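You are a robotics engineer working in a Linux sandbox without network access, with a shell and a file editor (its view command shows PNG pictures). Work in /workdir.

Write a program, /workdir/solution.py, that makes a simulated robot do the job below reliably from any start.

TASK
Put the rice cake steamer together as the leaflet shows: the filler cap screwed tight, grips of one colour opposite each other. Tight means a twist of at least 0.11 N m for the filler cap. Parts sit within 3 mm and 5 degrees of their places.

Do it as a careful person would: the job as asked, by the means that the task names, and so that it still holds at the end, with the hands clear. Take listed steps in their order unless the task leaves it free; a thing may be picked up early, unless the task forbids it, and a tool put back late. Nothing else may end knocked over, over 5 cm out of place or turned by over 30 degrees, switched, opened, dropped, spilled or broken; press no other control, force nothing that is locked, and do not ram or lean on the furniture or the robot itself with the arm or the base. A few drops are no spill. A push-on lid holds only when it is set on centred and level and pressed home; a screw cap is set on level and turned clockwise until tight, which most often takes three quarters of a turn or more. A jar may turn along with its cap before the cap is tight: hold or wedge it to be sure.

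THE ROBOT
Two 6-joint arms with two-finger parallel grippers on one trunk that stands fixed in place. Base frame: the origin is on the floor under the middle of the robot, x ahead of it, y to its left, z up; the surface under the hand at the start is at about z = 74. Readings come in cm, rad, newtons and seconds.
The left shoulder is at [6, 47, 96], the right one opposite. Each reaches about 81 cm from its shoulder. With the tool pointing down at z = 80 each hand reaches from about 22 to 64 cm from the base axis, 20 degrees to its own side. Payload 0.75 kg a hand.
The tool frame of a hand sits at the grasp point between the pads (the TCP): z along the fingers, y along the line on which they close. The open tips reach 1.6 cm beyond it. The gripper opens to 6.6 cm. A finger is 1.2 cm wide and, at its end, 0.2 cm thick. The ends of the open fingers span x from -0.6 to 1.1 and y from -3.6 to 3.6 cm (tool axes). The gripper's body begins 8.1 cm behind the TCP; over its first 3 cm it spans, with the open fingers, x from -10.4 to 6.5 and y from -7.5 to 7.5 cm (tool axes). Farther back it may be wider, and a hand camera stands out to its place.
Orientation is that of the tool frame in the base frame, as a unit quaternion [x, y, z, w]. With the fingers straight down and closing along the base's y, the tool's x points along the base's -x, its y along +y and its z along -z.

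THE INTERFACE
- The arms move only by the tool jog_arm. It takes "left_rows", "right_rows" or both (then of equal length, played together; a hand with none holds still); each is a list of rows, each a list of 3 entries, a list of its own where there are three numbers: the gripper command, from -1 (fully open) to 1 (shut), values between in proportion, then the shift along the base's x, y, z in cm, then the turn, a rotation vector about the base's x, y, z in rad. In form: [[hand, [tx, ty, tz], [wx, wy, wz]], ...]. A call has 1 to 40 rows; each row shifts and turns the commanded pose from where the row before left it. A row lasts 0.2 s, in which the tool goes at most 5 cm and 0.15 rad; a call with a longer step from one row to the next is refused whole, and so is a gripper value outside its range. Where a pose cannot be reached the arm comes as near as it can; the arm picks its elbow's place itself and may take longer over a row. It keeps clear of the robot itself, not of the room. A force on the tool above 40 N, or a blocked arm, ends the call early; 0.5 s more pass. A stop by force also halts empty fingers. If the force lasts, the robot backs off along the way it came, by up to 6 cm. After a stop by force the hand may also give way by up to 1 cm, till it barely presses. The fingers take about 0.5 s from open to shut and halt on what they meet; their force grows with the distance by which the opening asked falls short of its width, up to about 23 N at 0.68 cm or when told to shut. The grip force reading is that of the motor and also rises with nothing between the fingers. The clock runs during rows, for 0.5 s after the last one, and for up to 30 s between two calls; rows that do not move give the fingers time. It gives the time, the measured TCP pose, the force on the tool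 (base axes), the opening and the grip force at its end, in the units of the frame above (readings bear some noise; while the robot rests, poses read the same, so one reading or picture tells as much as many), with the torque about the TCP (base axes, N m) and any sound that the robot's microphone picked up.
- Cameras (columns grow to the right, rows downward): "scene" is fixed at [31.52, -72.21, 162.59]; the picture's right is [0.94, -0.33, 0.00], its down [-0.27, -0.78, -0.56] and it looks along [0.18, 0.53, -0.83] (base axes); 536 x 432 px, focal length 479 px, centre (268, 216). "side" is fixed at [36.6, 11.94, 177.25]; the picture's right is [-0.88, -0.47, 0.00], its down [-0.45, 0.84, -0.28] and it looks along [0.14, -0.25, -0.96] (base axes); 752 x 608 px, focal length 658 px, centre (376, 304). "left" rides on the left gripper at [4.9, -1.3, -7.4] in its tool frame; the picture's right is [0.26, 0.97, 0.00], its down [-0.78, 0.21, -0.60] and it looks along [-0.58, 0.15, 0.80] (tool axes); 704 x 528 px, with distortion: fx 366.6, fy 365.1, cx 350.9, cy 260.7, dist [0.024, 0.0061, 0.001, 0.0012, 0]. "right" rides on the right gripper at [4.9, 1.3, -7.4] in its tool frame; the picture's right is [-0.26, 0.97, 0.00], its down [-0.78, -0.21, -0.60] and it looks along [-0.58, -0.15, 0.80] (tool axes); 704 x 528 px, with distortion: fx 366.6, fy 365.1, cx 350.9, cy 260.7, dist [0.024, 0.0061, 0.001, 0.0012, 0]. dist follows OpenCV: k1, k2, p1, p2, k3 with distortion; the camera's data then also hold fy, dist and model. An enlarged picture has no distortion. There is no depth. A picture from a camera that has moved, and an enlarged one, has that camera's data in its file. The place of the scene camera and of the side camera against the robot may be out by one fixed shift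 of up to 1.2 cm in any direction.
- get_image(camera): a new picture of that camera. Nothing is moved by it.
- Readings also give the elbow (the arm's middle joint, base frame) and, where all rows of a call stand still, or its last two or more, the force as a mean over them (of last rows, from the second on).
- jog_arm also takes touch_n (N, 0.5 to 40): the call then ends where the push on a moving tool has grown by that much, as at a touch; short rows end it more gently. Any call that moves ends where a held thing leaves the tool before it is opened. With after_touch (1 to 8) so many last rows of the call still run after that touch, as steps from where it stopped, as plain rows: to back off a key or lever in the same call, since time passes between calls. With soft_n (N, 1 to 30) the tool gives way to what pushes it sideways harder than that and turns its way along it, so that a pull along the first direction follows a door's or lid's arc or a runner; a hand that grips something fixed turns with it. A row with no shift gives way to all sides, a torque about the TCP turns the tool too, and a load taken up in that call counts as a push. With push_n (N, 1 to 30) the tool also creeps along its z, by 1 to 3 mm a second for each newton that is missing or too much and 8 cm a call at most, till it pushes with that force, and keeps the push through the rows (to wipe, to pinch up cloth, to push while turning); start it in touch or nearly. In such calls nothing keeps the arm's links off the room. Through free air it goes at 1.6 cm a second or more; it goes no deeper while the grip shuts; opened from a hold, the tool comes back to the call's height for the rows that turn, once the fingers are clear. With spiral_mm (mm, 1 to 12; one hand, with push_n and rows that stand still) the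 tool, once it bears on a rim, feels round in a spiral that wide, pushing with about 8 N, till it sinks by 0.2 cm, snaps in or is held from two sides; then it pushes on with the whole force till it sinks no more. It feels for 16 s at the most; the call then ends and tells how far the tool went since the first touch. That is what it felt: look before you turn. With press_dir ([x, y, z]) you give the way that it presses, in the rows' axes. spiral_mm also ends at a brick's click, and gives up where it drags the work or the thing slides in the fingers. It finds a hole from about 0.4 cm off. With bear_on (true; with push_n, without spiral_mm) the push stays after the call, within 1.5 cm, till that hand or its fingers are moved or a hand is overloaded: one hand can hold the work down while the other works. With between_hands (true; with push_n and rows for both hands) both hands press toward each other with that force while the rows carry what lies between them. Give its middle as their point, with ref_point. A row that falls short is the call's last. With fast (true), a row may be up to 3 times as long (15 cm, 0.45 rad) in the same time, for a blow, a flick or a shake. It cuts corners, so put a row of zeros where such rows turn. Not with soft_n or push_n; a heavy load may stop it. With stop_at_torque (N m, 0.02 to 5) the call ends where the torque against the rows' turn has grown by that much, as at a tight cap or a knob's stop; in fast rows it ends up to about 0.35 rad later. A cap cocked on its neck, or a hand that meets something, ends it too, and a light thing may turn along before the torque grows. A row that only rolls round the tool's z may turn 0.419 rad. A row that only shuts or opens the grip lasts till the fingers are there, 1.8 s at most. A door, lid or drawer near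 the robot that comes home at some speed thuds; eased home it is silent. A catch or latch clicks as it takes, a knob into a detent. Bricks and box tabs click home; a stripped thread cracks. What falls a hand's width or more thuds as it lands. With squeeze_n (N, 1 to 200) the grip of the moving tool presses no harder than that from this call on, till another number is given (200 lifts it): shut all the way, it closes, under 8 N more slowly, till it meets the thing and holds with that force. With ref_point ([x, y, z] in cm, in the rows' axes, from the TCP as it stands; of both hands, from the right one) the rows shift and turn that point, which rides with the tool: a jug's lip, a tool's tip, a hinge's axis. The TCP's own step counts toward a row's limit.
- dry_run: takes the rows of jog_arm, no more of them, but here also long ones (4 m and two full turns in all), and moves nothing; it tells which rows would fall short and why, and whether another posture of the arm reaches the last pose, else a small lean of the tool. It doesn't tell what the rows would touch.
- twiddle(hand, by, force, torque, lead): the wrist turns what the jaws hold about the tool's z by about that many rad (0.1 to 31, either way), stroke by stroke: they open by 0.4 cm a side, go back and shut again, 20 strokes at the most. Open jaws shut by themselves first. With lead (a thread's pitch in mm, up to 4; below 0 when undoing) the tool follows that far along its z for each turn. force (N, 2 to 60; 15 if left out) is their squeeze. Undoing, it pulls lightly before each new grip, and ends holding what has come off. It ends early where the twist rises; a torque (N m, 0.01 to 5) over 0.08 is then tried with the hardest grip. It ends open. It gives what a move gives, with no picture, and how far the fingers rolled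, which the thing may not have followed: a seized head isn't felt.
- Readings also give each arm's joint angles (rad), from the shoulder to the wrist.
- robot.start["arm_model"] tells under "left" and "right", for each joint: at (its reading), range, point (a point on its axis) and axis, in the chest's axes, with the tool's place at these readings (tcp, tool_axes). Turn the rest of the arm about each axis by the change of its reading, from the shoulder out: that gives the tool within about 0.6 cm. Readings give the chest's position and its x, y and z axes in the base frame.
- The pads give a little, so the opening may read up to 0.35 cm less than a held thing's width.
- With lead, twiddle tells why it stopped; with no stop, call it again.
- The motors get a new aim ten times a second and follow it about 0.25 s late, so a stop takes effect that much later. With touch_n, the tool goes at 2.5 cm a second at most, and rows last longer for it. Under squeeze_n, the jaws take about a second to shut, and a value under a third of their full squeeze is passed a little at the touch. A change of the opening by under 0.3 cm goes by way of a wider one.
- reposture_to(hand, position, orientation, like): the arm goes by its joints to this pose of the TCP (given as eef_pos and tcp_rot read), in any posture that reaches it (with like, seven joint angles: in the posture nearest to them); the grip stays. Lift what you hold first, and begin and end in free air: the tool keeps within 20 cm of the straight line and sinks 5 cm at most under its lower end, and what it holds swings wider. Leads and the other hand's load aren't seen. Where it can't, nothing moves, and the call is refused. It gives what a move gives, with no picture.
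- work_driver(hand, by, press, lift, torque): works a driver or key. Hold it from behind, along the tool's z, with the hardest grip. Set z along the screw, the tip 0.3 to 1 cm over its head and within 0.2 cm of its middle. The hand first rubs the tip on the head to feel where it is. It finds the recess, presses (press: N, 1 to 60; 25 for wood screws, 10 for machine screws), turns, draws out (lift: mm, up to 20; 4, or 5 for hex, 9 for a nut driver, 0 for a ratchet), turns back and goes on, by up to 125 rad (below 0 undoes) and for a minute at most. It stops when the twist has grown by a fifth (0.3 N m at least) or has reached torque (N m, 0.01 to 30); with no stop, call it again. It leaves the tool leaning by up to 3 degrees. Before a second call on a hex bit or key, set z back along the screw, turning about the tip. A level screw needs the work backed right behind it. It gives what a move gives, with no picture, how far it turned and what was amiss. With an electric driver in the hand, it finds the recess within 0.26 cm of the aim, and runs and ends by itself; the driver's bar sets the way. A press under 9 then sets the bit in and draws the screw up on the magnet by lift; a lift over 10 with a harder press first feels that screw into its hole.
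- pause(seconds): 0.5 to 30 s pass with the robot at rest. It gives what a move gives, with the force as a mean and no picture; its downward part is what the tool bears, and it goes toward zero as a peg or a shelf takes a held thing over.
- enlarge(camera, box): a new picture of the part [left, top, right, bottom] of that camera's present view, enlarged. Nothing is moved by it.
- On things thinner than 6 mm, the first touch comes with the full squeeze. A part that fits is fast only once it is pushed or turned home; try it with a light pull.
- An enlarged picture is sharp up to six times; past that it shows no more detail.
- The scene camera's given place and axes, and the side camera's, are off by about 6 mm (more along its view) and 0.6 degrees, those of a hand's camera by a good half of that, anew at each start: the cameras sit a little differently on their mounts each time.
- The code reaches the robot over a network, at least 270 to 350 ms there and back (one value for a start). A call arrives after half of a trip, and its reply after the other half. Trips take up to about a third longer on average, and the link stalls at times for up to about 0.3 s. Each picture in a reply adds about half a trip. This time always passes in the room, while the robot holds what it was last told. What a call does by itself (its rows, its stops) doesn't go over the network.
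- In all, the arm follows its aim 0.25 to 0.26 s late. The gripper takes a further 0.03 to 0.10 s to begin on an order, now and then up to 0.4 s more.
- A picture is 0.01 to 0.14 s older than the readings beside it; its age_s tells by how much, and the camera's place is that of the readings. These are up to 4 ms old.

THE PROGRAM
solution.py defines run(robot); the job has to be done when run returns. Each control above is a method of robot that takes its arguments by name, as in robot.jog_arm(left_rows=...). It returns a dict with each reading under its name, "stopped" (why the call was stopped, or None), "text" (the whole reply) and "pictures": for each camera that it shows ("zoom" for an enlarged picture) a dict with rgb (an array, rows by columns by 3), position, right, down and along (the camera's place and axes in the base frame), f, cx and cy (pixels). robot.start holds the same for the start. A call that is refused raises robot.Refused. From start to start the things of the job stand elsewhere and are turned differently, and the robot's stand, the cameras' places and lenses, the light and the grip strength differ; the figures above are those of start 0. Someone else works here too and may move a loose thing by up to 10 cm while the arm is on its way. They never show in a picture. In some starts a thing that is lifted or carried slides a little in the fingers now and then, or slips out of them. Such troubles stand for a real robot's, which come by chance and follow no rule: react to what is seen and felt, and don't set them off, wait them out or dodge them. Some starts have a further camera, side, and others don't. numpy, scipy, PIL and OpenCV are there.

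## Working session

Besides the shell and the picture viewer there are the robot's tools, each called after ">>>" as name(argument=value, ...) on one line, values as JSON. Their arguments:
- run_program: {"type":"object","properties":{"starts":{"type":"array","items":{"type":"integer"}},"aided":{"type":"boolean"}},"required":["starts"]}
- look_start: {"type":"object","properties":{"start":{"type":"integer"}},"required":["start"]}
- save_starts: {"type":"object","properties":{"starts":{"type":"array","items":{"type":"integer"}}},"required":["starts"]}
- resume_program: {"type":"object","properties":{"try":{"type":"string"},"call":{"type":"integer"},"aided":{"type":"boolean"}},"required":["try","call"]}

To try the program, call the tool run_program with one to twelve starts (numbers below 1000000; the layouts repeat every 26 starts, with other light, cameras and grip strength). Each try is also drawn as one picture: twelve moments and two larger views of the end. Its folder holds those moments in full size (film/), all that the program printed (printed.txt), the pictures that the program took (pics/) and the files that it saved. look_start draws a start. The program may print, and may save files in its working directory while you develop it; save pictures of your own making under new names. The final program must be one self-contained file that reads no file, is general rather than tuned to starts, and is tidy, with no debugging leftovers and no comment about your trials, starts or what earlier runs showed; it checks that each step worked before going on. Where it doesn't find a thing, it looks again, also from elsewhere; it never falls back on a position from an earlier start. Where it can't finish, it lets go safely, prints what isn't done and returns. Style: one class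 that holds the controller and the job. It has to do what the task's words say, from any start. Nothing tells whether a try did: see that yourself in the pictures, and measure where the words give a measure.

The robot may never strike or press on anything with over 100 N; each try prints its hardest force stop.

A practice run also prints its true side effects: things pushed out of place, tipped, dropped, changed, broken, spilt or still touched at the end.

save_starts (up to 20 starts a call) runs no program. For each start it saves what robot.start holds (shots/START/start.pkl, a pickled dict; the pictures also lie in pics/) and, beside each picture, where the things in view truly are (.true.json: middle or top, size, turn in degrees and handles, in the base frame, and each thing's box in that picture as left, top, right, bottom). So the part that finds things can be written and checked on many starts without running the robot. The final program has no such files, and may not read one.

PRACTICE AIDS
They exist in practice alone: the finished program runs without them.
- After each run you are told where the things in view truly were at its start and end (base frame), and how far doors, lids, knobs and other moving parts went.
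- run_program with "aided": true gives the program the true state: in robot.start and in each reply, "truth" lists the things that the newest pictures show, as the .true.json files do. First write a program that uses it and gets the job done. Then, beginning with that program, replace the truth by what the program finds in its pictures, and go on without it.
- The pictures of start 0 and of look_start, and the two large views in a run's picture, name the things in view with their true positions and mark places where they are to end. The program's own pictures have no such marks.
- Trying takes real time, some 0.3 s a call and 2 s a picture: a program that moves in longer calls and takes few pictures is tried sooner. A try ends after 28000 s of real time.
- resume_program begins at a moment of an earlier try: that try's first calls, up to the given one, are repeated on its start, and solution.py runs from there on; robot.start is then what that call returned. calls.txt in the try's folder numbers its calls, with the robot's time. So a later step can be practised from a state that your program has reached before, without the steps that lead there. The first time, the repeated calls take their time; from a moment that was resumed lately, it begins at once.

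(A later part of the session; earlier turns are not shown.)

```bash
cd /workdir; grep -v "^[0-9]* *\(  \)\?#" runs/016_start17/log.txt | cut -c1-200 | sed -n '22,260p'
```

```text
214   steer True from (-0.08 0.07 0.90) to (-0.09 -0.03 -0.04) 4s rot 0.3 F [-0.9, -2.5, 2.4] 
218   open 3.64
233   steer False from (0.07 -0.00 0.96) to (0.01 -0.05 0.17) 4s rot 0.4 F [-1.6, -1.6, 18.6] true (44.90 -54.30 74.10) tilt 2.0
238 HOP right seal (43.34 3.17 74.00) > (58.87 -56.10 74.00) tilt 20 swing 0 0 effort 4.3
259   steer True from (0.03 0.10 0.94) to (-0.02 0.13 0.03) 9s rot 0.3 F [0.8, 4.0, 4.4] 
263   open 3.64
280   steer False from (0.09 0.02 0.92) to (0.04 0.02 0.17) 6s rot 0.7 F [-11.6, 2.5, 11.1] true (59.00 -56.20 74.10) tilt 1.0
285 DRAG left (62.48 5.68 74.00) > (44.77 -2.20 74.00) cost 2.5
320 INSTALL right guard (68.69 -38.73 74.00) > (45.74 -1.30 78.60) tilt 20 swing 0 0 effort 6.7
336   steer True from (0.04 -0.04 1.01) to (-0.03 0.01 -0.03) 4s rot 0.4 F [2.1, 0.6, 1.4] 
339   open 1.68
356   steer True from (-0.24 -0.07 1.01) to (0.05 -0.03 -0.07) 6s rot 0.4 F [2.4, 2.5, 1.8] true (45.60 -1.40 82.60) tilt 0.0
362   steer True from (0.05 -0.03 1.28) to (-0.08 -0.07 -0.17) 6s rot 0.3 F [-4.3, -4.3, 1.2] true (45.40 -1.40 81.20) tilt 0.0
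362   ENTER guard True
372   steer False from (0.07 0.05 0.95) to (0.02 0.00 0.08) 7s rot 0.3 F [-0.2, -0.5, 8.1] true (45.40 -1.50 78.60) tilt 0.0
381 DRAG right (45.61 -1.43 74.00) > (52.77 -12.20 74.00) cost 2.0
402 DRAG right (52.44 -11.27 74.00) > (54.77 -40.20 74.00) cost 2.0
424 HOP left lid (63.89 40.48 74.00) > (37.97 1.00 74.00) tilt 10 swing 0 0 effort 4.9
443   steer True from (0.08 0.15 1.13) to (-0.03 0.04 -0.19) 7s rot 0.4 F [-3.1, 0.1, 1.8] 
446   open 2.35
460   steer False from (-0.13 -0.09 0.76) to (0.23 -0.08 0.20) 4s rot 0.7 F [0.7, 1.7, 8.1] true (38.10 0.90 74.00) tilt 0.0
470 INSTALL right lid (38.30 0.94 74.00) > (55.20 -39.18 81.50) tilt 0 swing -12 0 effort 5.0
488   steer True from (0.04 0.10 0.87) to (-0.02 -0.02 0.06) 3s rot 0.2 F [1.5, 2.8, 0.8] 
492   open 2.35
510   steer True from (0.10 0.09 1.23) to (-0.01 0.01 -0.13) 6s rot 0.3 F [3.2, 0.9, 0.4] true (55.10 -39.20 82.60) tilt 0.0
515   steer True from (-0.01 0.01 1.12) to (-0.06 0.03 0.05) 6s rot 0.1 F [-2.1, 0.8, 1.9] true (55.10 -39.20 81.60) tilt 0.0
515   ENTER lid True
526 HOP left cap (41.39 22.43 74.00) > (34.72 -0.25 74.00) tilt 0 swing 0 0 effort 3.7
543   steer True from (0.13 -0.24 0.92) to (0.03 0.07 -0.02) 4s rot 0.4 F [-0.8, 0.9, 2.5] 
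547   open 3.36
559   steer False from (0.30 -0.28 1.13) to (0.06 -0.04 0.21) 6s rot 0.2 F [2.2, -3.3, 11.7] true (34.80 -0.30 73.95) tilt 0.0
564 INSTALL right cap (34.85 -0.27 74.00) > (55.10 -39.21 83.50) tilt 0 swing 0 0 effort 4.3
586   steer True from (0.03 0.23 1.12) to (0.03 -0.04 -0.32) 6s rot 0.3 F [2.8, 4.2, 1.7] 
589   open 3.28
612   steer True from (-0.16 -0.14 1.12) to (-0.01 0.01 -0.03) 9s rot 0.2 F [0.7, -0.2, 1.4] true (54.90 -39.40 84.75) tilt 0.0
614   steer True from (-0.01 0.01 0.54) to (0.13 0.06 0.01) 3s rot 0.6 F [5.2, 1.3, 7.2] true (55.10 -39.30 84.25) tilt 0.0
614   ENTER cap True
624   jog right 5.0 0.12 STOP  roll 2.54 (55.42 -39.11 85.72) F [4.4, 2.4, 10.1] tau 0.03 open 3.28 ('cap', 63.0, [55.2, -39.3, 85.0]) ('lid', -87.0, [55.2, -39.3, 84.4])
644   steer True from (-0.01 -0.02 0.89) to (-0.01 0.09 0.01) 3s rot 0.4 F [1.0, 0.5, 2.9] 
654   jog right 5.0 0.12 STOP  roll 2.55 (55.35 -39.26 85.95) F [4.6, 1.8, 10.5] tau 0.02 open 3.39 ('cap', 140.0, [55.2, -39.4, 84.8]) ('lid', -87.0, [55.2, -39.4, 84.4])
674   steer True from (0.08 0.01 0.88) to (-0.00 0.02 0.02) 3s rot 0.2 F [4.2, 0.1, 3.3] 
686   jog right 5.0 0.12 STOP  roll 2.54 (55.34 -39.27 85.82) F [-6.5, -1.0, 7.4] tau 0.04 open 3.36 ('cap', -144.0, [55.2, -39.4, 84.6]) ('lid', -87.0, [55.2, -39.4, 84.4])
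706   steer True from (-0.14 0.04 0.94) to (-0.02 -0.03 0.05) 3s rot 0.2 F [0.1, 0.6, 2.9] 
716   jog right 5.0 0.12 STOP stopped in row 32 (right hand): the torque grew by the amount asked; the commanded pose is roll 1.41 (55.32 -39.24 85.75) F [0.6, -0.9, 3.6] tau -0.20 open 3.39 ('cap', -
718   jog right 5.0 STOP  roll 1.53 (55.44 -39.19 85.72) F [-0.3, -0.3, 11.1] tau 0.24 open 3.36 ('cap', -9.0, [55.4, -39.4, 84.5]) ('lid', -89.0, [55.4, -39.4, 84.4])
720   jog right 5.0 STOP  roll 1.68 (55.42 -39.07 85.73) F [-2.0, 0.4, 2.1] tau 0.29 open 3.36 ('cap', -17.0, [55.4, -39.3, 84.5]) ('lid', -90.0, [55.4, -39.3, 84.4])
730 INSTALL right seal (44.88 -54.18 74.00) > (59.48 -35.27 82.83) tilt 0 swing 0 0 effort 6.7
743   steer True from (0.02 0.02 0.88) to (-0.01 -0.09 -0.20) 4s rot 0.2 F [2.5, -1.3, 5.2] 
747   open 3.67
773   steer True from (0.05 -0.11 1.26) to (-0.04 -0.03 0.07) 15s rot 0.2 F [-7.8, -3.2, -0.3] true (59.50 -35.30 87.50) tilt 2.0
776   steer False from (-0.04 -0.03 1.42) to (0.16 0.06 1.02) 3s rot 0.4 F [5.5, 0.3, 9.8] true (59.70 -35.20 87.20) tilt 3.0
776   ENTER seal False
793   steer True from (-0.16 -0.13 0.89) to (-0.21 -0.01 -0.29) 9s rot 0.7 F [-6.9, -1.8, 0.3] true (59.40 -35.30 87.20) tilt 2.0
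798   steer False from (-0.21 -0.01 1.06) to (0.12 0.08 0.91) 4s rot 0.7 F [-11.2, -2.3, 8.5] true (59.70 -35.20 87.10) tilt 2.0
798   ENTER seal False
811   steer True from (0.03 -0.08 0.96) to (-0.05 -0.00 0.05) 5s rot 0.2 F [3.1, 0.2, 3.0] true (59.70 -35.30 87.50) tilt 2.0
816   steer True from (-0.05 -0.00 1.40) to (-0.03 -0.07 -0.22) 6s rot 0.2 F [-2.5, 0.1, 1.7] true (59.70 -35.30 85.90) tilt 2.0
816   ENTER seal True
822   steer False from (-0.07 -0.01 0.64) to (-0.04 -0.02 0.31) 3s rot 0.2 F [0.7, -0.7, 10.5] true (59.60 -35.40 83.00) tilt 2.0
832 INSTALL right seal (58.99 -56.15 74.00) > (59.49 -43.33 82.83) tilt 0 swing -24 -24 effort 7.0
846   steer True from (-0.26 -0.03 0.72) to (0.02 -0.03 0.03) 3s rot 0.7 F [-4.1, 0.3, 2.6] 
849   open 3.58
869   steer True from (-0.01 0.00 0.93) to (-0.00 0.06 -0.46) 11s rot 0.2 F [6.2, 1.5, 5.2] true (59.50 -43.30 87.10) tilt 2.0
875   steer True from (-0.00 0.06 0.89) to (-0.09 -0.03 -0.24) 6s rot 0.3 F [-5.5, -0.7, 1.2] true (59.40 -43.40 85.90) tilt 2.0
875   ENTER seal False
889   steer True from (0.16 -0.06 0.99) to (-0.02 0.00 -0.11) 5s rot 0.7 F [3.2, -0.4, 2.4] true (59.50 -43.50 87.30) tilt 4.0
892   steer False from (-0.02 0.00 1.24) to (0.08 0.10 1.00) 3s rot 0.6 F [1.2, 0.5, 9.4] true (59.60 -43.40 87.10) tilt 5.0
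892   ENTER seal False
907   steer True from (-0.01 0.06 0.99) to (0.00 -0.04 -0.15) 6s rot 0.2 F [-2.7, -0.5, 0.9] true (59.70 -43.50 87.30) tilt 2.0
910   steer False from (0.00 -0.04 1.20) to (0.18 0.00 0.97) 3s rot 0.5 F [3.6, 0.3, 15.4] true (59.80 -43.40 87.10) tilt 2.0
910   ENTER seal False
926   steer True from (-0.14 0.01 0.83) to (-0.07 0.02 -0.37) 8s rot 0.5 F [-10.9, -0.7, -0.9] true (59.70 -43.40 87.10) tilt 2.0
929   steer False from (-0.07 0.02 0.98) to (0.05 0.02 0.95) 3s rot 0.4 F [-5.1, -0.4, 7.3] true (59.80 -43.40 87.10) tilt 2.0
929   ENTER seal False
931 SETBACK RuntimeError('the seal does not go in') []
945   steer False from (0.04 0.04 0.81) to (0.15 -0.06 0.14) 7s rot 0.6 F [-1.9, -0.5, 7.7] true (51.10 -56.30 74.10) tilt 3.0
950 INSTALL right seal (51.06 -56.24 74.00) > (59.49 -43.33 82.83) tilt 0 swing 24 -24 effort 6.9
963   steer True from (0.07 0.06 0.82) to (-0.02 -0.09 -0.11) 6s rot 0.4 F [-0.3, -0.5, 2.8] 
967   open 3.58
986   steer True from (0.02 -0.07 0.99) to (-0.01 0.04 -0.23) 9s rot 0.2 F [2.8, 0.7, 2.2] true (59.80 -43.40 87.30) tilt 2.0
989   steer False from (-0.01 0.04 1.12) to (0.12 -0.01 0.90) 3s rot 0.4 F [-6.5, -0.4, 11.0] true (59.90 -43.50 87.10) tilt 1.0
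989   ENTER seal False
1015   steer True from (-0.13 0.02 1.02) to (-0.01 0.02 -0.06) 18s rot 0.5 F [-2.7, 0.2, 2.7] true (59.90 -43.50 87.40) tilt 2.0
1018   steer False from (-0.01 0.02 1.29) to (0.06 0.01 0.96) 3s rot 0.2 F [4.0, 1.3, 13.9] true (59.90 -43.50 87.10) tilt 2.0
1018   ENTER seal False
1031   steer True from (-0.05 -0.01 0.99) to (-0.00 0.01 0.04) 5s rot 0.4 F [2.1, -0.3, 3.9] true (59.90 -43.50 87.50) tilt 2.0
1034   steer False from (-0.00 0.01 1.39) to (0.07 0.02 0.95) 3s rot 0.4 F [4.8, 1.3, 14.7] true (59.90 -43.50 87.10) tilt 2.0
1034   ENTER seal False
1052   steer True from (0.07 -0.07 0.93) to (-0.04 0.03 -0.41) 9s rot 0.4 F [-9.6, -1.7, 0.9] true (59.80 -43.50 87.10) tilt 2.0
1054   steer False from (-0.04 0.03 0.94) to (0.17 0.01 0.92) 3s rot 0.6 F [-8.4, 0.5, 7.0] true (60.00 -43.50 87.10) tilt 3.0
1054   ENTER seal False
1057 SETBACK RuntimeError('the seal does not go in') []
1069   steer False from (0.02 0.08 0.84) to (-0.01 -0.00 0.16) 6s rot 0.2 F [-2.8, 1.4, 20.5] true (50.90 -56.20 74.10) tilt 2.0
1074 INSTALL right seal (50.89 -56.16 74.00) > (59.49 -43.33 82.83) tilt 0 swing 24 -24 effort 6.9
1086   steer True from (-0.02 -0.09 0.91) to (0.04 0.06 -0.20) 4s rot 0.3 F [2.2, 0.2, 2.4] 
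1090   open 3.64
1106   steer True from (0.04 0.05 0.96) to (0.04 0.00 -0.07) 6s rot 0.4 F [0.1, -0.2, 1.0] true (60.10 -43.50 87.40) tilt 3.0
1109   steer False from (0.04 0.00 1.28) to (0.07 0.06 0.96) 3s rot 0.3 F [5.0, 0.7, 12.7] true (60.10 -43.40 87.10) tilt 3.0
1109   ENTER seal False
1122   steer True from (-0.07 -0.29 0.75) to (-0.05 0.00 -0.18) 5s rot 0.4 F [-5.8, -0.3, 0.5] true (60.00 -43.50 87.30) tilt 2.0
1126   steer True from (-0.05 0.00 1.17) to (0.03 0.02 -0.05) 4s rot 0.2 F [3.5, 0.4, 3.5] true (60.10 -43.40 86.10) tilt 2.0
1126   ENTER seal True
1134   steer False from (0.08 0.06 0.94) to (0.06 -0.01 0.28) 4s rot 0.2 F [4.7, 0.6, 15.0] true (60.20 -43.40 83.00) tilt 2.0
1141 INSTALL right seal (35.37 14.23 74.00) > (51.77 -35.51 82.83) tilt 28 swing 0 -24 effort 8.8
1161   steer False from (0.26 0.23 1.25) to (0.05 0.02 0.09) 9s rot 1.0 F [1.4, 1.2, 7.0] 
1161 SETBACK RuntimeError('the fingers missed the seal') []
1164 SEARCH seal (35.43 14.19 74.00)
1180   found (35.52 14.29 74.00) (array([35.3, 14.2, 74. ]), 0)
1180 INSTALL right seal (35.52 14.29 74.00) > (51.77 -35.51 82.83) tilt 28 swing 0 -24 effort 8.9
1205   steer False from (0.03 0.01 0.93) to (-0.02 0.02 0.09) 12s rot 0.6 F [-6.4, -12.5, 7.2] 
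1205 SETBACK RuntimeError('the fingers missed the seal') []
1209 SEARCH seal (35.43 14.18 74.00)
1224   found (35.52 14.28 74.00) (array([35.3, 14.2, 74. ]), 0)
1224 INSTALL right seal (35.52 14.28 74.00) > (51.77 -35.51 82.83) tilt 28 swing 0 -24 effort 8.9
1250   steer False from (0.19 0.06 1.11) to (0.05 0.01 0.10) 11s rot 0.6 F [0.1, -3.0, 6.8] 
1250 SETBACK RuntimeError('the fingers missed the seal') []
1253 SEARCH seal (35.45 14.20 74.00)
1269   found (35.52 14.30 74.00) (array([35.3, 14.2, 74. ]), 0)
1269 INSTALL right seal (35.52 14.30 74.00) > (51.77 -35.51 82.83) tilt 28 swing 0 -24 effort 8.9
1290   steer False from (0.12 0.09 0.86) to (0.02 -0.02 0.08) 7s rot 0.3 F [-6.4, -11.9, 6.7] 
1290 SETBACK RuntimeError('the fingers missed the seal') []
1293 SEARCH seal (35.42 14.17 74.00)
1308   found (35.52 14.27 74.00) (array([35.3, 14.2, 74. ]), 0)
1308 INSTALL right seal (35.52 14.27 74.00) > (51.77 -35.51 82.83) tilt 28 swing 0 -24 effort 8.9
1334   steer False from (-0.06 -0.00 0.96) to (0.06 0.04 0.08) 11s rot 0.2 F [4.9, 8.6, 8.6] 
1334 SETBACK RuntimeError('the fingers missed the seal') []
1338 SEARCH seal (35.46 14.19 74.00)
1353   found (35.52 14.29 74.00) (array([35.3, 14.2, 74. ]), 0)
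1353 INSTALL right seal (35.52 14.29 74.00) > (51.77 -35.51 82.83) tilt 28 swing 0 -24 effort 8.9
1377   steer False from (-0.03 0.15 0.96) to (0.06 0.01 0.10) 10s rot 0.5 F [1.1, 0.5, 11.0] 
1377 SETBACK RuntimeError('the fingers missed the seal') []
1380 SEARCH seal (35.44 14.19 74.00)
1396   found (35.52 14.29 74.00) (array([35.3, 14.2, 74. ]), 0)
1396 INSTALL right seal (35.52 14.29 74.00) > (51.77 -35.51 82.83) tilt 28 swing 0 -24 effort 8.9
1420   steer False from (-0.06 0.11 0.96) to (-0.00 0.07 0.10) 10s rot 0.4 F [4.3, 8.0, 7.1] 
1420 SETBACK RuntimeError('the fingers missed the seal') []
1423 SEARCH seal (35.43 14.16 74.00)
1439   found (35.52 14.26 74.00) (array([35.3, 14.2, 74. ]), 0)
1439 INSTALL right seal (35.52 14.26 74.00) > (51.77 -35.51 82.83) tilt 28 swing 0 -24 effort 8.9
1458   steer False from (0.04 0.12 0.98) to (0.04 -0.04 0.11) 6s rot 0.4 F [-4.6, -10.3, 6.6] 
1458 SETBACK RuntimeError('the fingers missed the seal') []
1462 SEARCH seal (35.40 14.18 74.00)
1477   found (35.52 14.28 74.00) (array([35.3, 14.2, 74. ]), 0)
1477 INSTALL right seal (35.52 14.28 74.00) > (51.77 -35.51 82.83) tilt 28 swing 0 -24 effort 8.9
1501   steer False from (0.08 0.03 1.13) to (0.03 0.10 0.10) 10s rot 0.3 F [-1.7, -2.8, 7.1] 
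1501 SETBACK RuntimeError('the fingers missed the seal') []
1505 SEARCH seal (35.43 14.16 74.00)
1520   found (35.52 14.26 74.00) (array([35.3, 14.2, 74. ]), 0)
1520 INSTALL right seal (35.52 14.26 74.00) > (51.77 -35.51 82.83) tilt 28 swing 0 -24 effort 8.9
1543   steer False from (0.30 0.24 1.43) to (0.06 0.06 0.10) 9s rot 0.7 F [-1.9, -6.0, 7.5] 
1543 SETBACK RuntimeError('the fingers missed the seal') []
1546 SEARCH seal (35.42 14.18 74.00)
1562   found (35.52 14.28 74.00) (array([35.3, 14.2, 74. ]), 0)
1562 INSTALL right seal (35.52 14.28 74.00) > (51.77 -35.51 82.83) tilt 28 swing 0 -24 effort 8.9
1586   steer True from (0.06 0.12 1.04) to (-0.03 0.01 0.07) 10s rot 0.8 F [-2.0, -2.5, 4.7] 
1590   open 3.64
1610   steer True from (-0.07 0.05 1.03) to (0.02 0.02 0.00) 8s rot 0.4 F [0.4, 0.2, 2.8] true (51.90 -35.60 87.50) tilt 0.0
1613   steer False from (0.02 0.02 1.35) to (0.17 0.07 1.06) 3s rot 0.6 F [1.3, 1.3, 8.1] true (52.00 -35.50 87.20) tilt 0.0
1613   ENTER seal False
1626   steer True from (-0.04 -0.02 1.01) to (-0.04 -0.01 -0.20) 6s rot 0.3 F [-0.4, 0.5, 2.9] true (51.90 -35.60 87.30) tilt 0.0
1629   steer False from (-0.04 -0.01 1.15) to (0.18 0.05 0.93) 3s rot 0.5 F [-2.1, 1.0, 10.5] true (52.00 -35.50 87.10) tilt 3.0
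1629   ENTER seal False
1644   steer True from (-0.09 0.05 0.97) to (-0.03 0.00 -0.09) 8s rot 0.6 F [1.7, -1.3, 1.6] true (52.00 -35.50 87.40) tilt 2.0
1647   steer False from (-0.03 0.00 1.26) to (0.06 0.11 0.89) 3s rot 0.5 F [-3.2, -0.1, 6.8] true (52.00 -35.40 87.10) tilt 1.0
1647   ENTER seal False
1665   steer True from (-0.12 0.02 1.02) to (0.06 -0.18 -0.19) 10s rot 0.6 F [0.6, -0.2, 1.8] true (52.10 -35.70 87.40) tilt 1.0
1668   steer False from (0.06 -0.18 1.16) to (0.06 0.07 0.85) 3s rot 0.7 F [-3.6, -1.2, 8.1] true (52.00 -35.50 87.10) tilt 2.0
1668   ENTER seal False
1670 SETBACK RuntimeError('the seal does not go in') []
1685   steer False from (0.02 0.02 0.84) to (-0.09 0.16 0.19) 6s rot 0.5 F [-4.6, -1.4, 10.2] true (34.60 -1.90 74.10) tilt 2.0
1689 INSTALL right seal (34.74 -1.96 74.00) > (51.77 -35.51 82.83) tilt 0 swing 0 -24 effort 6.8
1703   steer True from (0.05 0.07 1.06) to (-0.01 -0.04 -0.09) 6s rot 0.3 F [0.5, 0.2, 1.3] 
1706   open 3.61
1724   steer True from (-0.13 -0.11 0.95) to (-0.05 0.01 -0.07) 6s rot 0.2 F [0.1, 0.2, 1.5] true (51.90 -35.50 87.40) tilt 2.0
1726   steer False from (-0.05 0.01 1.28) to (0.07 0.02 0.95) 3s rot 0.5 F [1.2, 1.5, 14.6] true (52.00 -35.40 87.10) tilt 0.0
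1726   ENTER seal False
1741   steer True from (-0.03 -0.06 0.89) to (-0.05 0.03 -0.12) 6s rot 0.1 F [3.1, 1.1, 2.4] true (51.90 -35.40 87.30) tilt 1.0
1744   steer False from (-0.05 0.03 1.23) to (0.13 -0.00 0.93) 3s rot 0.7 F [2.0, 2.3, 11.9] true (52.10 -35.40 87.10) tilt 3.0
1744   ENTER seal False
1758   steer True from (-0.05 -0.06 0.91) to (0.00 0.04 -0.13) 5s rot 0.2 F [3.7, 1.4, 3.0] true (52.00 -35.50 87.30) tilt 2.0
1761   steer False from (0.00 0.04 1.22) to (0.03 0.05 0.97) 3s rot 0.4 F [0.7, 1.5, 10.0] true (52.00 -35.40 87.10) tilt 2.0
1761   ENTER seal False
1774   steer True from (0.04 -0.07 1.04) to (-0.03 0.00 0.00) 5s rot 0.2 F [1.7, 0.4, 2.6] true (52.00 -35.50 87.50) tilt 2.0
1777   steer False from (-0.03 0.00 1.35) to (0.04 0.07 0.90) 3s rot 0.3 F [-2.8, 0.3, 11.6] true (52.00 -35.40 87.00) tilt 1.0
1777   ENTER seal False
1779 SETBACK RuntimeError('the seal does not go in') []
1793   steer False from (0.02 0.07 0.94) to (0.01 0.01 0.45) 4s rot 0.4 F [-1.1, -2.3, 18.1] true (34.70 -2.00 74.20) tilt 1.0
1797 INSTALL right seal (34.86 -2.05 74.00) > (51.77 -35.51 82.83) tilt 0 swing 0 -24 effort 6.8
1809   steer True from (0.01 0.08 0.86) to (0.03 -0.03 -0.00) 4s rot 0.3 F [2.3, 3.3, 2.2] 
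1812   open 3.58
1830   steer True from (-0.04 -0.03 1.06) to (0.01 -0.01 -0.08) 6s rot 0.0 F [2.9, -0.3, 3.6] true (52.00 -35.50 87.40) tilt 1.0
1835   steer True from (0.01 -0.01 1.27) to (-0.06 -0.02 -0.08) 6s rot 0.1 F [1.6, 0.9, 2.6] true (51.90 -35.50 86.00) tilt 1.0
1835   ENTER seal True
1842   steer False from (0.03 -0.02 0.62) to (0.07 -0.02 0.20) 4s rot 0.4 F [2.9, 1.3, 16.0] true (51.90 -35.50 82.90) tilt 0.0
1850 HOP left seal (35.57 29.77 74.00) > (34.87 -0.10 74.00) tilt 0 swing 0 0 effort 3.7
1856 SETBACK RuntimeError('the seal is not where it was') []
1860 SEARCH seal (35.57 29.77 74.00)
1870   found (35.52 29.87 74.00) (array([35.4, 29.7, 74. ]), 0)
1870 HOP left seal (35.52 29.87 74.00) > (34.87 -0.10 74.00) tilt 0 swing 0 0 effort 3.7
1883   steer True from (0.01 0.02 0.94) to (0.01 0.01 -0.05) 4s rot 0.3 F [2.3, -0.1, 1.3] 
1887   open 3.67
1898   steer False from (0.08 0.08 0.77) to (0.03 0.05 0.36) 4s rot 0.0 F [-4.4, 8.8, 15.3] true (34.90 -0.10 74.10) tilt 2.0
1903 INSTALL right seal (34.97 -0.01 74.00) > (52.28 -43.84 82.83) tilt 0 swing 0 12 effort 6.8
1921   steer True from (0.13 -0.06 0.88) to (-0.03 -0.03 -0.05) 3s rot 0.2 F [0.1, -0.3, 2.2] 
1925   open 3.67
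1948   steer True from (-0.17 -0.10 0.90) to (0.11 0.00 -0.31) 10s rot 0.5 F [1.7, 0.4, 1.6] true (52.40 -43.90 87.20) tilt 3.0
1951   steer False from (0.11 0.00 1.04) to (0.15 -0.01 0.84) 3s rot 0.7 F [-1.5, 0.4, 12.1] true (52.40 -43.90 87.00) tilt 1.0
1951   ENTER seal False
1966   steer True from (-0.08 -0.07 1.14) to (-0.05 -0.03 -0.08) 6s rot 0.1 F [-1.3, 0.2, 2.7] true (52.30 -43.90 87.40) tilt 1.0
1969   steer False from (-0.05 -0.03 1.27) to (0.07 -0.05 0.86) 3s rot 0.4 F [-0.2, -1.5, 14.2] true (52.30 -43.90 87.00) tilt 1.0
1969   ENTER seal False
1984   steer True from (-0.03 -0.04 0.95) to (-0.04 0.01 -0.07) 6s rot 0.2 F [-1.0, 0.4, 2.5] true (52.30 -43.90 87.40) tilt 2.0
1988   steer True from (-0.04 0.01 1.28) to (-0.00 -0.02 -0.01) 4s rot 0.0 F [2.0, 0.4, 3.9] true (52.30 -43.90 86.10) tilt 2.0
1988   ENTER seal True
1996   steer False from (-0.02 0.00 0.72) to (0.05 -0.00 0.29) 4s rot 0.3 F [-2.7, -0.6, 17.3] true (52.30 -43.90 83.00) tilt 2.0
2006 INSTALL right tube (38.16 -33.57 75.20) > (60.19 -35.02 84.03) tilt 10 swing 0 0 effort 4.1
2023   steer True from (0.10 -0.03 0.91) to (-0.07 0.02 -0.23) 7s rot 0.1 F [2.0, 1.5, 1.9] 
2028   open 2.66
2049   steer True from (-0.08 -0.02 1.11) to (0.06 0.00 -0.04) 12s rot 0.3 F [0.2, 1.0, -2.2] true (60.20 -35.10 87.60) tilt 1.0
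2055   steer True from (0.06 0.00 1.31) to (0.01 -0.05 -0.10) 6s rot 0.3 F [15.5, 2.9, 2.6] true (60.20 -35.10 86.20) tilt 1.0
2055   ENTER tube True
2059   steer True from (0.01 0.16 0.41) to (0.09 0.06 0.05) 1s rot 0.3 F [8.3, 1.6, 10.7] true (60.20 -35.00 84.10) tilt 1.0
2067 INSTALL right tube (38.01 -27.58 75.20) > (60.44 -43.23 84.03) tilt 10 swing 0 0 effort 3.9
2080   steer True from (-0.04 0.07 0.90) to (0.01 -0.01 -0.08) 4s rot 0.2 F [1.2, 1.5, 3.1] 
2084   open 2.69
2103   steer True from (0.01 -0.03 0.91) to (-0.04 -0.00 -0.32) 6s rot 0.3 F [6.0, 1.0, 2.4] true (60.50 -43.20 87.30) tilt 1.0
2106   steer True from (-0.04 -0.00 1.03) to (-0.05 -0.03 -0.04) 3s rot 0.0 F [9.0, 1.1, 3.1] true (60.50 -43.30 86.20) tilt 1.0
2106   ENTER tube True
2111   steer True from (0.00 -0.02 0.74) to (0.11 -0.01 0.02) 3s rot 0.2 F [5.6, 0.2, 10.9] true (60.50 -43.30 84.10) tilt 2.0
2118 INSTALL right tube (37.87 -21.62 75.20) > (51.99 -35.36 84.03) tilt 0 swing 0 0 effort 3.7
2131   steer True from (0.11 -0.03 0.91) to (-0.04 0.01 0.08) 3s rot 0.1 F [2.4, 0.8, 2.8] 
2135   open 2.63
2158   steer True from (-0.01 -0.17 1.21) to (0.01 -0.04 0.06) 15s rot 0.6 F [-3.1, -0.8, -0.3] true (51.90 -35.40 87.70) tilt 0.0
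2164   steer True from (0.01 -0.04 1.41) to (0.01 0.00 0.02) 6s rot 0.3 F [2.7, 1.1, 4.0] true (52.00 -35.30 86.30) tilt 0.0
2164   ENTER tube True
2170   steer True from (-0.03 0.00 0.55) to (-0.06 -0.03 0.04) 3s rot 0.1 F [1.0, 0.0, 7.5] true (51.90 -35.30 84.10) tilt 0.0
2177 INSTALL right tube (37.77 -15.57 75.20) > (52.18 -43.58 84.03) tilt 0 swing 0 0 effort 3.7
2189   steer True from (0.02 0.06 1.01) to (0.01 0.00 -0.09) 3s rot 0.1 F [0.8, 0.8, 2.7] 
2194   open 2.6
```

```bash
cd /workdir; awk '$1>=850 && $1<=1135' runs/016_start17/log.txt | cut -c1-190 | grep -v "pick\|confirm\|put_down"
```

```text
854   #105 held sight_guide seal (61.92 -41.15 89.62) chg (-0.01 -0.00 0.02) err (0.02 0.05 0.02) lean 0.2/2.0 sh 1.00 n 50 
854   #105 see sight_guide nozzle (59.51 -43.29 82.83) chg (0.02 0.04 0.00) err (0.08 0.08 0.00) lean 0.0/0.0 sh 1.00 n 23 sc 1.00 seen 1.00
858   #106 held enter seal (59.50 -43.29 88.48) chg (-0.01 0.00 0.01) err (0.01 0.01 0.08) lean 0.5/2.0 sh 0.94 n 47 
869   steer True from (-0.01 0.00 0.93) to (-0.00 0.06 -0.46) 11s rot 0.2 F [6.2, 1.5, 5.2] true (59.50 -43.30 87.10) tilt 2.0
875   steer True from (-0.00 0.06 0.89) to (-0.09 -0.03 -0.24) 6s rot 0.3 F [-5.5, -0.7, 1.2] true (59.40 -43.40 85.90) tilt 2.0
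875   #107 held enter seal (59.31 -43.28 86.17) chg (-0.12 0.08 0.23) err (-0.02 0.09 0.27) lean 6.7/2.0 sh 0.82 n 42 
875   ENTER seal False
879   #108 held sight_guide seal (61.98 -41.18 89.26) chg (0.07 -0.05 -0.12) err (-0.06 0.04 0.16) lean 4.0/8.0 sh 1.00 n 50 
879   #108 see sight_guide nozzle (59.49 -43.40 82.83) chg (-0.00 -0.07 0.00) err (0.06 0.07 0.00) lean 0.0/0.0 sh 1.00 n 23 sc 1.00 seen 1.00
884   #109 held enter seal (59.64 -43.46 88.54) chg (0.05 -0.03 -0.07) err (0.03 0.04 0.04) lean 1.7/5.0 sh 1.00 n 50 
889   steer True from (0.16 -0.06 0.99) to (-0.02 0.00 -0.11) 5s rot 0.7 F [3.2, -0.4, 2.4] true (59.50 -43.50 87.30) tilt 4.0
892   steer False from (-0.02 0.00 1.24) to (0.08 0.10 1.00) 3s rot 0.6 F [1.2, 0.5, 9.4] true (59.60 -43.40 87.10) tilt 5.0
892   ENTER seal False
896   #110 held sight_guide seal (61.96 -41.15 89.64) chg (0.02 -0.01 -0.02) err (0.06 0.05 0.04) lean 0.5/3.0 sh 1.00 n 50 
896   #110 see sight_guide nozzle (59.63 -43.39 82.83) chg (0.14 -0.07 0.00) err (0.03 0.01 0.00) lean 0.0/0.0 sh 1.00 n 23 sc 1.00 seen 1.00
901   #111 held enter seal (59.62 -43.33 88.54) chg (0.00 -0.00 -0.00) err (0.02 0.07 0.04) lean 0.1/2.0 sh 0.94 n 47 
907   steer True from (-0.01 0.06 0.99) to (0.00 -0.04 -0.15) 6s rot 0.2 F [-2.7, -0.5, 0.9] true (59.70 -43.50 87.30) tilt 2.0
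910   steer False from (0.00 -0.04 1.20) to (0.18 0.00 0.97) 3s rot 0.5 F [3.6, 0.3, 15.4] true (59.80 -43.40 87.10) tilt 2.0
910   ENTER seal False
914   #112 held sight_guide seal (61.93 -41.13 89.58) chg (0.00 -0.00 -0.01) err (0.03 0.07 0.08) lean 0.4/2.0 sh 1.00 n 50 
914   #112 see sight_guide nozzle (59.75 -43.35 82.83) chg (0.26 -0.03 0.00) err (0.15 0.05 0.00) lean 0.0/0.0 sh 1.00 n 23 sc 1.00 seen 1.00
918   #113 held enter seal (59.61 -43.34 88.38) chg (-0.01 0.00 0.01) err (0.02 0.05 0.08) lean 0.6/2.0 sh 0.92 n 46 
926   steer True from (-0.14 0.01 0.83) to (-0.07 0.02 -0.37) 8s rot 0.5 F [-10.9, -0.7, -0.9] true (59.70 -43.40 87.10) tilt 2.0
929   steer False from (-0.07 0.02 0.98) to (0.05 0.02 0.95) 3s rot 0.4 F [-5.1, -0.4, 7.3] true (59.80 -43.40 87.10) tilt 2.0
929   ENTER seal False
931 SETBACK RuntimeError('the seal does not go in') []
945   steer False from (0.04 0.04 0.81) to (0.15 -0.06 0.14) 7s rot 0.6 F [-1.9, -0.5, 7.7] true (51.10 -56.30 74.10) tilt 3.0
950 INSTALL right seal (51.06 -56.24 74.00) > (59.49 -43.33 82.83) tilt 0 swing 24 -24 effort 6.9
963   steer True from (0.07 0.06 0.82) to (-0.02 -0.09 -0.11) 6s rot 0.4 F [-0.3, -0.5, 2.8] 
967   open 3.58
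972   #119 held sight_guide seal (61.74 -41.26 89.57) chg (-0.01 -0.00 0.01) err (0.04 0.04 0.07) lean 0.3/2.0 sh 1.00 n 51 
972   #119 see sight_guide nozzle (59.81 -43.39 82.83) chg (0.32 -0.06 0.00) err (0.04 -0.06 0.00) lean 0.0/0.0 sh 1.00 n 23 sc 1.00 seen 1.00
977   #120 held enter seal (59.83 -43.46 88.54) chg (-0.01 0.00 0.01) err (0.04 0.03 0.04) lean 0.5/2.0 sh 0.96 n 49 
986   steer True from (0.02 -0.07 0.99) to (-0.01 0.04 -0.23) 9s rot 0.2 F [2.8, 0.7, 2.2] true (59.80 -43.40 87.30) tilt 2.0
989   steer False from (-0.01 0.04 1.12) to (0.12 -0.01 0.90) 3s rot 0.4 F [-6.5, -0.4, 11.0] true (59.90 -43.50 87.10) tilt 1.0
989   ENTER seal False
993   #121 held sight_guide seal (61.81 -41.17 89.69) chg (-0.01 0.01 -0.02) err (0.03 0.03 0.09) lean 1.9/0.0 sh 1.00 n 51 
993   #121 see sight_guide nozzle (59.83 -43.40 82.83) chg (0.34 -0.07 0.00) err (0.06 0.03 0.00) lean 0.0/0.0 sh 1.00 n 23 sc 1.00 seen 1.00
997   #122 held enter seal (59.70 -43.38 88.57) chg (-0.01 0.01 0.02) err (0.01 0.02 0.07) lean 0.6/1.0 sh 0.96 n 48 
1015   steer True from (-0.13 0.02 1.02) to (-0.01 0.02 -0.06) 18s rot 0.5 F [-2.7, 0.2, 2.7] true (59.90 -43.50 87.40) tilt 2.0
1018   steer False from (-0.01 0.02 1.29) to (0.06 0.01 0.96) 3s rot 0.2 F [4.0, 1.3, 13.9] true (59.90 -43.50 87.10) tilt 2.0
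1018   ENTER seal False
1022   #123 held sight_guide seal (62.04 -41.12 89.69) chg (-0.00 0.00 -0.00) err (0.04 0.08 0.09) lean 0.1/2.0 sh 1.00 n 50 
1022   #123 see sight_guide nozzle (59.85 -43.42 82.83) chg (0.36 -0.09 0.00) err (0.08 0.01 0.00) lean 0.0/0.0 sh 1.00 n 23 sc 1.00 seen 1.00
1026   #124 held enter seal (59.80 -43.43 88.54) chg (-0.00 0.00 0.01) err (0.01 0.07 0.04) lean 0.4/2.0 sh 1.00 n 50 
1031   steer True from (-0.05 -0.01 0.99) to (-0.00 0.01 0.04) 5s rot 0.4 F [2.1, -0.3, 3.9] true (59.90 -43.50 87.50) tilt 2.0
1034   steer False from (-0.00 0.01 1.39) to (0.07 0.02 0.95) 3s rot 0.4 F [4.8, 1.3, 14.7] true (59.90 -43.50 87.10) tilt 2.0
1034   ENTER seal False
1038   #125 held sight_guide seal (61.81 -41.18 89.58) chg (0.00 0.00 -0.00) err (0.02 0.02 0.08) lean 0.2/2.0 sh 1.00 n 50 
1038   #125 see sight_guide nozzle (59.85 -43.41 82.83) chg (0.37 -0.08 0.00) err (0.08 0.02 0.00) lean 0.0/0.0 sh 1.00 n 23 sc 1.00 seen 1.00
1042   #126 held enter seal (59.92 -43.48 88.48) chg (-0.00 -0.00 0.00) err (0.02 0.02 0.08) lean 0.2/2.0 sh 1.00 n 50 
1052   steer True from (0.07 -0.07 0.93) to (-0.04 0.03 -0.41) 9s rot 0.4 F [-9.6, -1.7, 0.9] true (59.80 -43.50 87.10) tilt 2.0
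1054   steer False from (-0.04 0.03 0.94) to (0.17 0.01 0.92) 3s rot 0.6 F [-8.4, 0.5, 7.0] true (60.00 -43.50 87.10) tilt 3.0
1054   ENTER seal False
1057 SETBACK RuntimeError('the seal does not go in') []
1069   steer False from (0.02 0.08 0.84) to (-0.01 -0.00 0.16) 6s rot 0.2 F [-2.8, 1.4, 20.5] true (50.90 -56.20 74.10) tilt 2.0
1074 INSTALL right seal (50.89 -56.16 74.00) > (59.49 -43.33 82.83) tilt 0 swing 24 -24 effort 6.9
1086   steer True from (-0.02 -0.09 0.91) to (0.04 0.06 -0.20) 4s rot 0.3 F [2.2, 0.2, 2.4] 
1090   open 3.64
1095   #132 held sight_guide seal (61.94 -41.19 89.61) chg (-0.01 0.00 0.01) err (0.05 0.00 0.11) lean 0.5/2.0 sh 1.00 n 51 
1095   #132 see sight_guide nozzle (60.04 -43.42 82.83) chg (0.55 -0.09 0.00) err (-0.00 0.04 0.00) lean 0.0/0.0 sh 1.00 n 23 sc 1.00 seen 1.00
1100   #133 held enter seal (60.07 -43.36 88.51) chg (-0.01 0.00 0.01) err (-0.03 0.04 0.11) lean 0.2/2.0 sh 0.94 n 48 
1106   steer True from (0.04 0.05 0.96) to (0.04 0.00 -0.07) 6s rot 0.4 F [0.1, -0.2, 1.0] true (60.10 -43.50 87.40) tilt 3.0
1109   steer False from (0.04 0.00 1.28) to (0.07 0.06 0.96) 3s rot 0.3 F [5.0, 0.7, 12.7] true (60.10 -43.40 87.10) tilt 3.0
1109   ENTER seal False
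1113   #134 held sight_guide seal (62.09 -41.12 89.72) chg (0.00 -0.00 -0.00) err (-0.01 0.08 0.02) lean 0.3/2.0 sh 1.00 n 51 
1113   #134 see sight_guide nozzle (60.04 -43.42 82.83) chg (0.55 -0.09 0.00) err (0.00 0.03 0.00) lean 0.0/0.0 sh 1.00 n 23 sc 1.00 seen 1.00
1117   #135 held enter seal (59.97 -43.71 88.30) chg (-0.00 0.00 0.01) err (-0.02 -0.01 0.10) lean 0.9/2.0 sh 0.94 n 48 
1122   steer True from (-0.07 -0.29 0.75) to (-0.05 0.00 -0.18) 5s rot 0.4 F [-5.8, -0.3, 0.5] true (60.00 -43.50 87.30) tilt 2.0
1126   steer True from (-0.05 0.00 1.17) to (0.03 0.02 -0.05) 4s rot 0.2 F [3.5, 0.4, 3.5] true (60.10 -43.40 86.10) tilt 2.0
1126   #136 held enter seal (60.11 -43.38 86.10) chg (0.01 -0.00 0.00) err (0.01 0.02 -0.00) lean 0.5/2.0 sh 0.80 n 41 
1126   ENTER seal True
1134   steer False from (0.08 0.06 0.94) to (0.06 -0.01 0.28) 4s rot 0.2 F [4.7, 0.6, 15.0] true (60.20 -43.40 83.00) tilt 2.0
```

```bash
cd /workdir; ls runs/016_start10 | head -20; wc -l runs/016_start10/calls.txt; grep -n "" runs/016_start10/calls.txt | sed -n '300,306p' | cut -c1-400; cat tmp/exp_screw.py | head -40
```

```text
calls.txt
film
film.png
log.txt
meta.pkl
pics
printed.txt
solution.py
1047 runs/016_start10/calls.txt
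300:300 639.0 s jog_arm
301:301 639.3 s get_image
302:302 641.0 s jog_arm
303:303 642.4 s jog_arm
304:304 643.9 s jog_arm
305:305 645.4 s jog_arm
306:306 647.1 s jog_arm
import numpy as np
from scipy.spatial.transform import Rotation as Ro
def run(robot):
    S=dict(s=robot.start); Z=[0,0,0]
    def ax(): return Ro.from_quat(S['s']['right_tcp_rot']).as_matrix()[:,2]
    def roll(): return S['s']['right_joint angles'][-1]
    def pos(): return np.array(S['s']['right_eef_pos'])
    def yaw(n):
        t=[t for t in S['s'].get('truth',[]) if t['name']==n]
        return (t[0]['yaw'],t[0]['centre'],t[0]['tilt']) if t else (999,[0,0,0],0)
    def jog(tag,rows,**o):
        s=S['s']=robot.jog_arm(right_rows=[[g,[float(v) for v in a],[float(v) for v in b]] for g,a,b in rows],**o)
        h=[l for l in s['text'].split('\n') if 'heard' in l]
        if tag: print(tag,'r%.2f'%roll(),'tau%.2f'%-(np.array(s['right_torque'])@ax()),'Fz',s['right_contact_force'][2],(pos()-p0).round(2),'cap',yaw('filler cap')[0],yaw('filler cap')[1][2],'lid',yaw('steamer lid')[0],'pot',yaw('steamer pot')[0],(s['stopped'] or '')[:50],*h)
        return s
    tau=lambda: -(np.array(S['s']['right_torque'])@ax())
    p0=pos(); lid=yaw('steamer lid')[0]; slow=False
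    for k in range(34):
        if roll()>2.6:
            jog('',[(1,[0,0,.4],Z),(1,Z,Z)]); jog('',[(-.5,Z,Z)]); jog('',[(-.5,[0,0,1],Z)]*4+[(-.5,Z,-.33*ax())]*16)
            for _ in range(14):
                m=p0-pos()+[0,0,.1]
                if m[2]>-.1: break
                jog('',[(-.5,[.6*m[0],.6*m[1],max(m[2],-.4)],Z),(-.5,Z,Z)])
            jog('shut',[(1,Z,Z)])
        n,step=(3,.04) if slow else (min(12,int((2.75-roll())/.08)),.08)
        s=jog('turn',[(1,Z,step*ax())]*n+[(1,Z,Z)]*2,push_n=5,**({} if slow else dict(stop_at_torque=.12)))
        slow=slow or bool(s['stopped'])
        if abs(yaw('steamer lid')[0]-lid)>25 or tau()>.7: break
    print(yaw('steamer pot'),yaw('filler cap'))
    jog('open',[(-.4,Z,Z)]); jog('up',[(-.4,[0,0,1],Z)]*8)
```

```bash
cd /workdir; head -22 runs/016_start17/log.txt | cut -c1-200; awk '$1>=820 && $1<=852' runs/016_start17/log.txt | cut -c1-190; awk '$2>=826 && $2<=836' runs/016_start17/calls.txt; tail -32 runs/016_start17/log.txt | cut -c1-190
```

```text
166 SURVEY [ 30.97 -60.    74.5   70.  ] real 340
166    left (-9.86 4.28 -2.49 14.22 -29.49 24.90) (-0.53 0.25 0.15) (0.13 0.02 0.00) (0.84 0.97 1.22)
166    right (-5.01 -9.16 -1.48 14.51 6.70 -74.66) (0.14 0.04 -0.08) (0.12 -0.08 0.16) (0.83 0.98 1.23)
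166    cap  (41.39 22.43 74.00) err (0.09 0.03 0.05)
166    grip green (52.63 22.05 74.00) err (0.13 -0.05 0.05)
166    grip green (70.62 23.70 74.00) err (0.12 -0.00 0.05)
166    grip purple (46.38 57.65 74.00) err (0.18 -0.05 0.05)
166    grip purple (49.06 42.03 74.00) err (0.26 0.03 0.05)
166    tube  (38.01 -27.58 75.20) err (0.01 0.02 0.00)
166    tube  (38.16 -33.57 75.20) err (0.06 -0.07 0.00)
166    tube  (37.77 -15.57 75.20) err (0.07 0.03 0.00)
166    tube  (37.87 -21.62 75.20) err (-0.03 -0.02 0.00)
166    pot  (62.48 5.68 74.00) err (0.18 -0.02 0.05)
166    lid  (63.89 40.48 74.00) err (0.19 -0.02 0.00)
166    guard  (68.69 -38.73 74.00) err (0.09 0.07 0.00)
166    seal  (43.34 3.17 74.00) err (0.14 -0.03 0.00)
166    seal  (39.71 -7.89 74.00) err (0.11 0.01 0.00)
166    seal  (35.57 29.77 74.00) err (0.17 0.07 0.00)
166    seal  (35.37 14.23 74.00) err (0.07 0.03 0.00)
166 ROUTES ([array([44.77, -2.2 , 74.  ])], [array([ 52.77, -12.2 ,  74.  ]), array([ 54.77, -40.2 ,  74.  ])]) real 500
166 HOP right seal (39.71 -7.89 74.00) > (44.87 -54.10 74.00) tilt 0 swing -12 0 effort 4.5
205   #35 see confirm seal (39.65 -7.92 74.00) chg (-0.06 -0.03 0.00) err (0.05 -0.02 0.00) lean 0.0/0.0 sh 0.80 n 55 sc 0.67 seen 1.00
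822   steer False from (-0.07 -0.01 0.64) to (-0.04 -0.02 0.31) 3s rot 0.2 F [0.7, -0.7, 10.5] true (59.60 -35.40 83.00) tilt 2.0
832   #101 see inspect lid (55.43 -39.18 81.50) chg (0.09 0.16 0.00) err (0.03 0.02 0.00) lean 0.0/0.0 sh 0.85 n 91 sc 0.93 seen 0.55
832   #101 seated inspect seal (59.61 -35.15 82.91) chg (0.03 -0.02 0.08) err (0.01 -0.05 0.01) lean 0.0/0.0 sh 1.00 n 34 
832 INSTALL right seal (58.99 -56.15 74.00) > (59.49 -43.33 82.83) tilt 0 swing -24 -24 effort 7.0
838   #102 see confirm seal (59.06 -56.13 74.00) chg (0.06 0.02 0.00) err (0.06 0.07 0.00) lean 0.0/0.0 sh 0.87 n 58 sc 0.69 seen 1.00
841   #103 see confirm seal (59.02 -56.15 74.00) chg (-0.03 -0.01 0.00) err (0.02 0.05 0.00) lean 0.0/0.0 sh 0.82 n 55 sc 0.80 seen 1.00
846   steer True from (-0.26 -0.03 0.72) to (0.02 -0.03 0.03) 3s rot 0.7 F [-4.1, 0.3, 2.6] 
849   #104 held pick seal (59.46 -56.14 76.84) chg (-0.02 -0.06 0.04) err (-0.03 0.16 0.04) lean 0.9/1.0 sh 0.88 n 45 
849   open 3.58
395 827.1 s jog_arm
396 827.5 s get_image
397 831.6 s jog_arm
398 831.9 s get_image
2232   #275 seated inspect tube (52.23 -43.55 83.99) chg (0.01 -0.01 -0.04) err (-0.05 0.03 -0.11) lean 0.7/0.0 sh 0.82 n 121 
2232 HOP left grip (49.06 42.03 74.00) > (34.82 -0.15 74.00) tilt 0 swing 0 0 effort 3.7
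2236   #276 see confirm grip (49.02 42.08 74.00) chg (-0.05 0.05 0.00) err (0.22 0.08 0.05) lean 0.0/0.0 sh 0.69 n 76 sc 0.81 seen 1.00
2239   #277 see confirm grip (48.99 42.05 74.00) chg (-0.03 -0.02 0.00) err (0.19 0.05 0.05) lean 0.0/0.0 sh 0.72 n 79 sc 0.91 seen 1.00
2244   steer True from (-0.04 -0.03 0.88) to (-0.04 0.02 0.03) 3s rot 0.1 F [-0.3, -0.2, 2.5] 
2248   #278 held pick grip (49.50 42.07 76.80) chg (0.23 0.01 -0.01) err (0.25 0.07 -0.05) lean 3.0/1.0 sh 0.85 n 93 
2248   open 3.61
2256   #279 held put_down grip (34.71 0.00 76.27) chg (-0.00 0.00 -0.01) err (0.11 -0.00 0.02) lean 0.1/2.0 sh 0.79 n 87 
2267   steer True from (0.06 -0.31 1.11) to (0.07 -0.08 0.07) 9s rot 0.3 F [0.9, -1.4, 10.0] true (34.80 -0.10 74.05) tilt 2.0
2273   #280 see confirm grip (34.89 0.03 74.00) chg (0.07 0.18 0.00) err (0.09 0.03 0.05) lean 0.0/0.0 sh 0.79 n 87 sc 0.87 seen 1.00
2273 INSTALL right grip (34.89 0.03 74.00) > (60.20 -35.12 84.53) tilt 10 swing 0 -48 effort 7.6
2282   #281 see confirm grip (34.87 -0.12 74.00) chg (-0.02 -0.15 0.00) err (0.07 -0.12 0.05) lean 0.0/0.0 sh 0.76 n 84 sc 0.86 seen 1.00
2285   #282 see confirm grip (34.85 -0.12 74.00) chg (-0.02 -0.00 0.00) err (0.05 -0.12 0.05) lean 0.0/0.0 sh 0.87 n 96 sc 0.93 seen 1.00
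2291   steer True from (-0.04 -0.00 0.85) to (0.00 -0.07 0.04) 3s rot 0.2 F [0.5, 0.1, 2.7] 
2294   #283 held pick grip (34.97 -0.07 76.75) chg (0.16 0.06 0.04) err (0.03 -0.11 0.00) lean 1.2/0.0 sh 0.90 n 99 
2294   open 3.53
2304   #284 held sight_guide grip (58.41 -37.50 98.27) chg (-0.01 -0.01 -0.00) err (0.03 0.01 -0.08) lean 0.5/1.0 sh 0.89 n 98 
2304   #284 see sight_guide tube (60.17 -35.15 84.03) chg (-0.04 -0.03 0.00) err (0.05 -0.04 -0.07) lean 0.2/0.0 sh 0.88 n 107 sc 0.90 seen 0.76
2308   #285 held enter grip (60.25 -35.11 97.75) chg (-0.00 -0.01 -0.00) err (0.13 -0.02 -0.10) lean 0.5/1.0 sh 0.85 n 94 
2319   steer True from (0.12 0.03 1.47) to (-0.03 0.05 -0.04) 11s rot 0.4 F [14.6, 3.9, 3.9] true (60.00 -35.20 96.35) tilt 1.0
2322   steer True from (-0.03 0.05 1.31) to (0.03 0.01 0.08) 3s rot 0.3 F [15.8, 4.6, 4.1] true (60.10 -35.20 95.05) tilt 1.0
2322   #286 held enter grip (60.20 -35.19 95.01) chg (0.00 -0.00 -0.00) err (0.09 0.01 -0.14) lean 0.3/1.0 sh 0.86 n 95 
2322   ENTER grip True
2329   steer True from (-0.17 -0.05 0.50) to (-0.18 -0.07 -0.32) 1s rot 0.5 F [-4.7, -0.3, 1.3] true (60.10 -35.30 84.25) tilt 1.0
2339   #288 see inspect lid (56.22 -39.36 81.50) chg (0.01 -0.04 0.00) err (0.12 -0.06 0.00) lean 0.0/0.0 sh 0.91 n 119 sc 0.89 seen 0.68
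2339   #288 seated inspect grip (60.10 -35.17 84.78) chg (-0.11 -0.03 0.75) err (0.10 0.03 0.73) lean 0.0/0.0 sh 0.56 n 34 
2342   #289 see inspect lid (56.25 -39.39 81.50) chg (0.03 -0.03 0.00) err (0.15 -0.09 0.00) lean 0.0/0.0 sh 0.96 n 115 sc 0.93 seen 0.52
2342   #289 seated inspect grip (60.15 -35.22 84.74) chg (-0.08 -0.04 0.71) err (0.15 -0.02 0.69) lean 0.0/0.0 sh 0.55 n 34 
2345   #290 see inspect lid (56.22 -39.39 81.50) chg (-0.03 0.01 0.00) err (0.12 -0.09 0.00) lean 0.0/0.0 sh 0.81 n 96 sc 0.75 seen 0.58
2345   #290 seated inspect grip (60.16 -35.24 84.67) chg (-0.05 -0.08 0.64) err (0.16 -0.04 0.62) lean 0.0/0.0 sh 0.70 n 44 
2345 SETBACK RuntimeError('the grip does not sit in its place') []
2353 END real 4459
```

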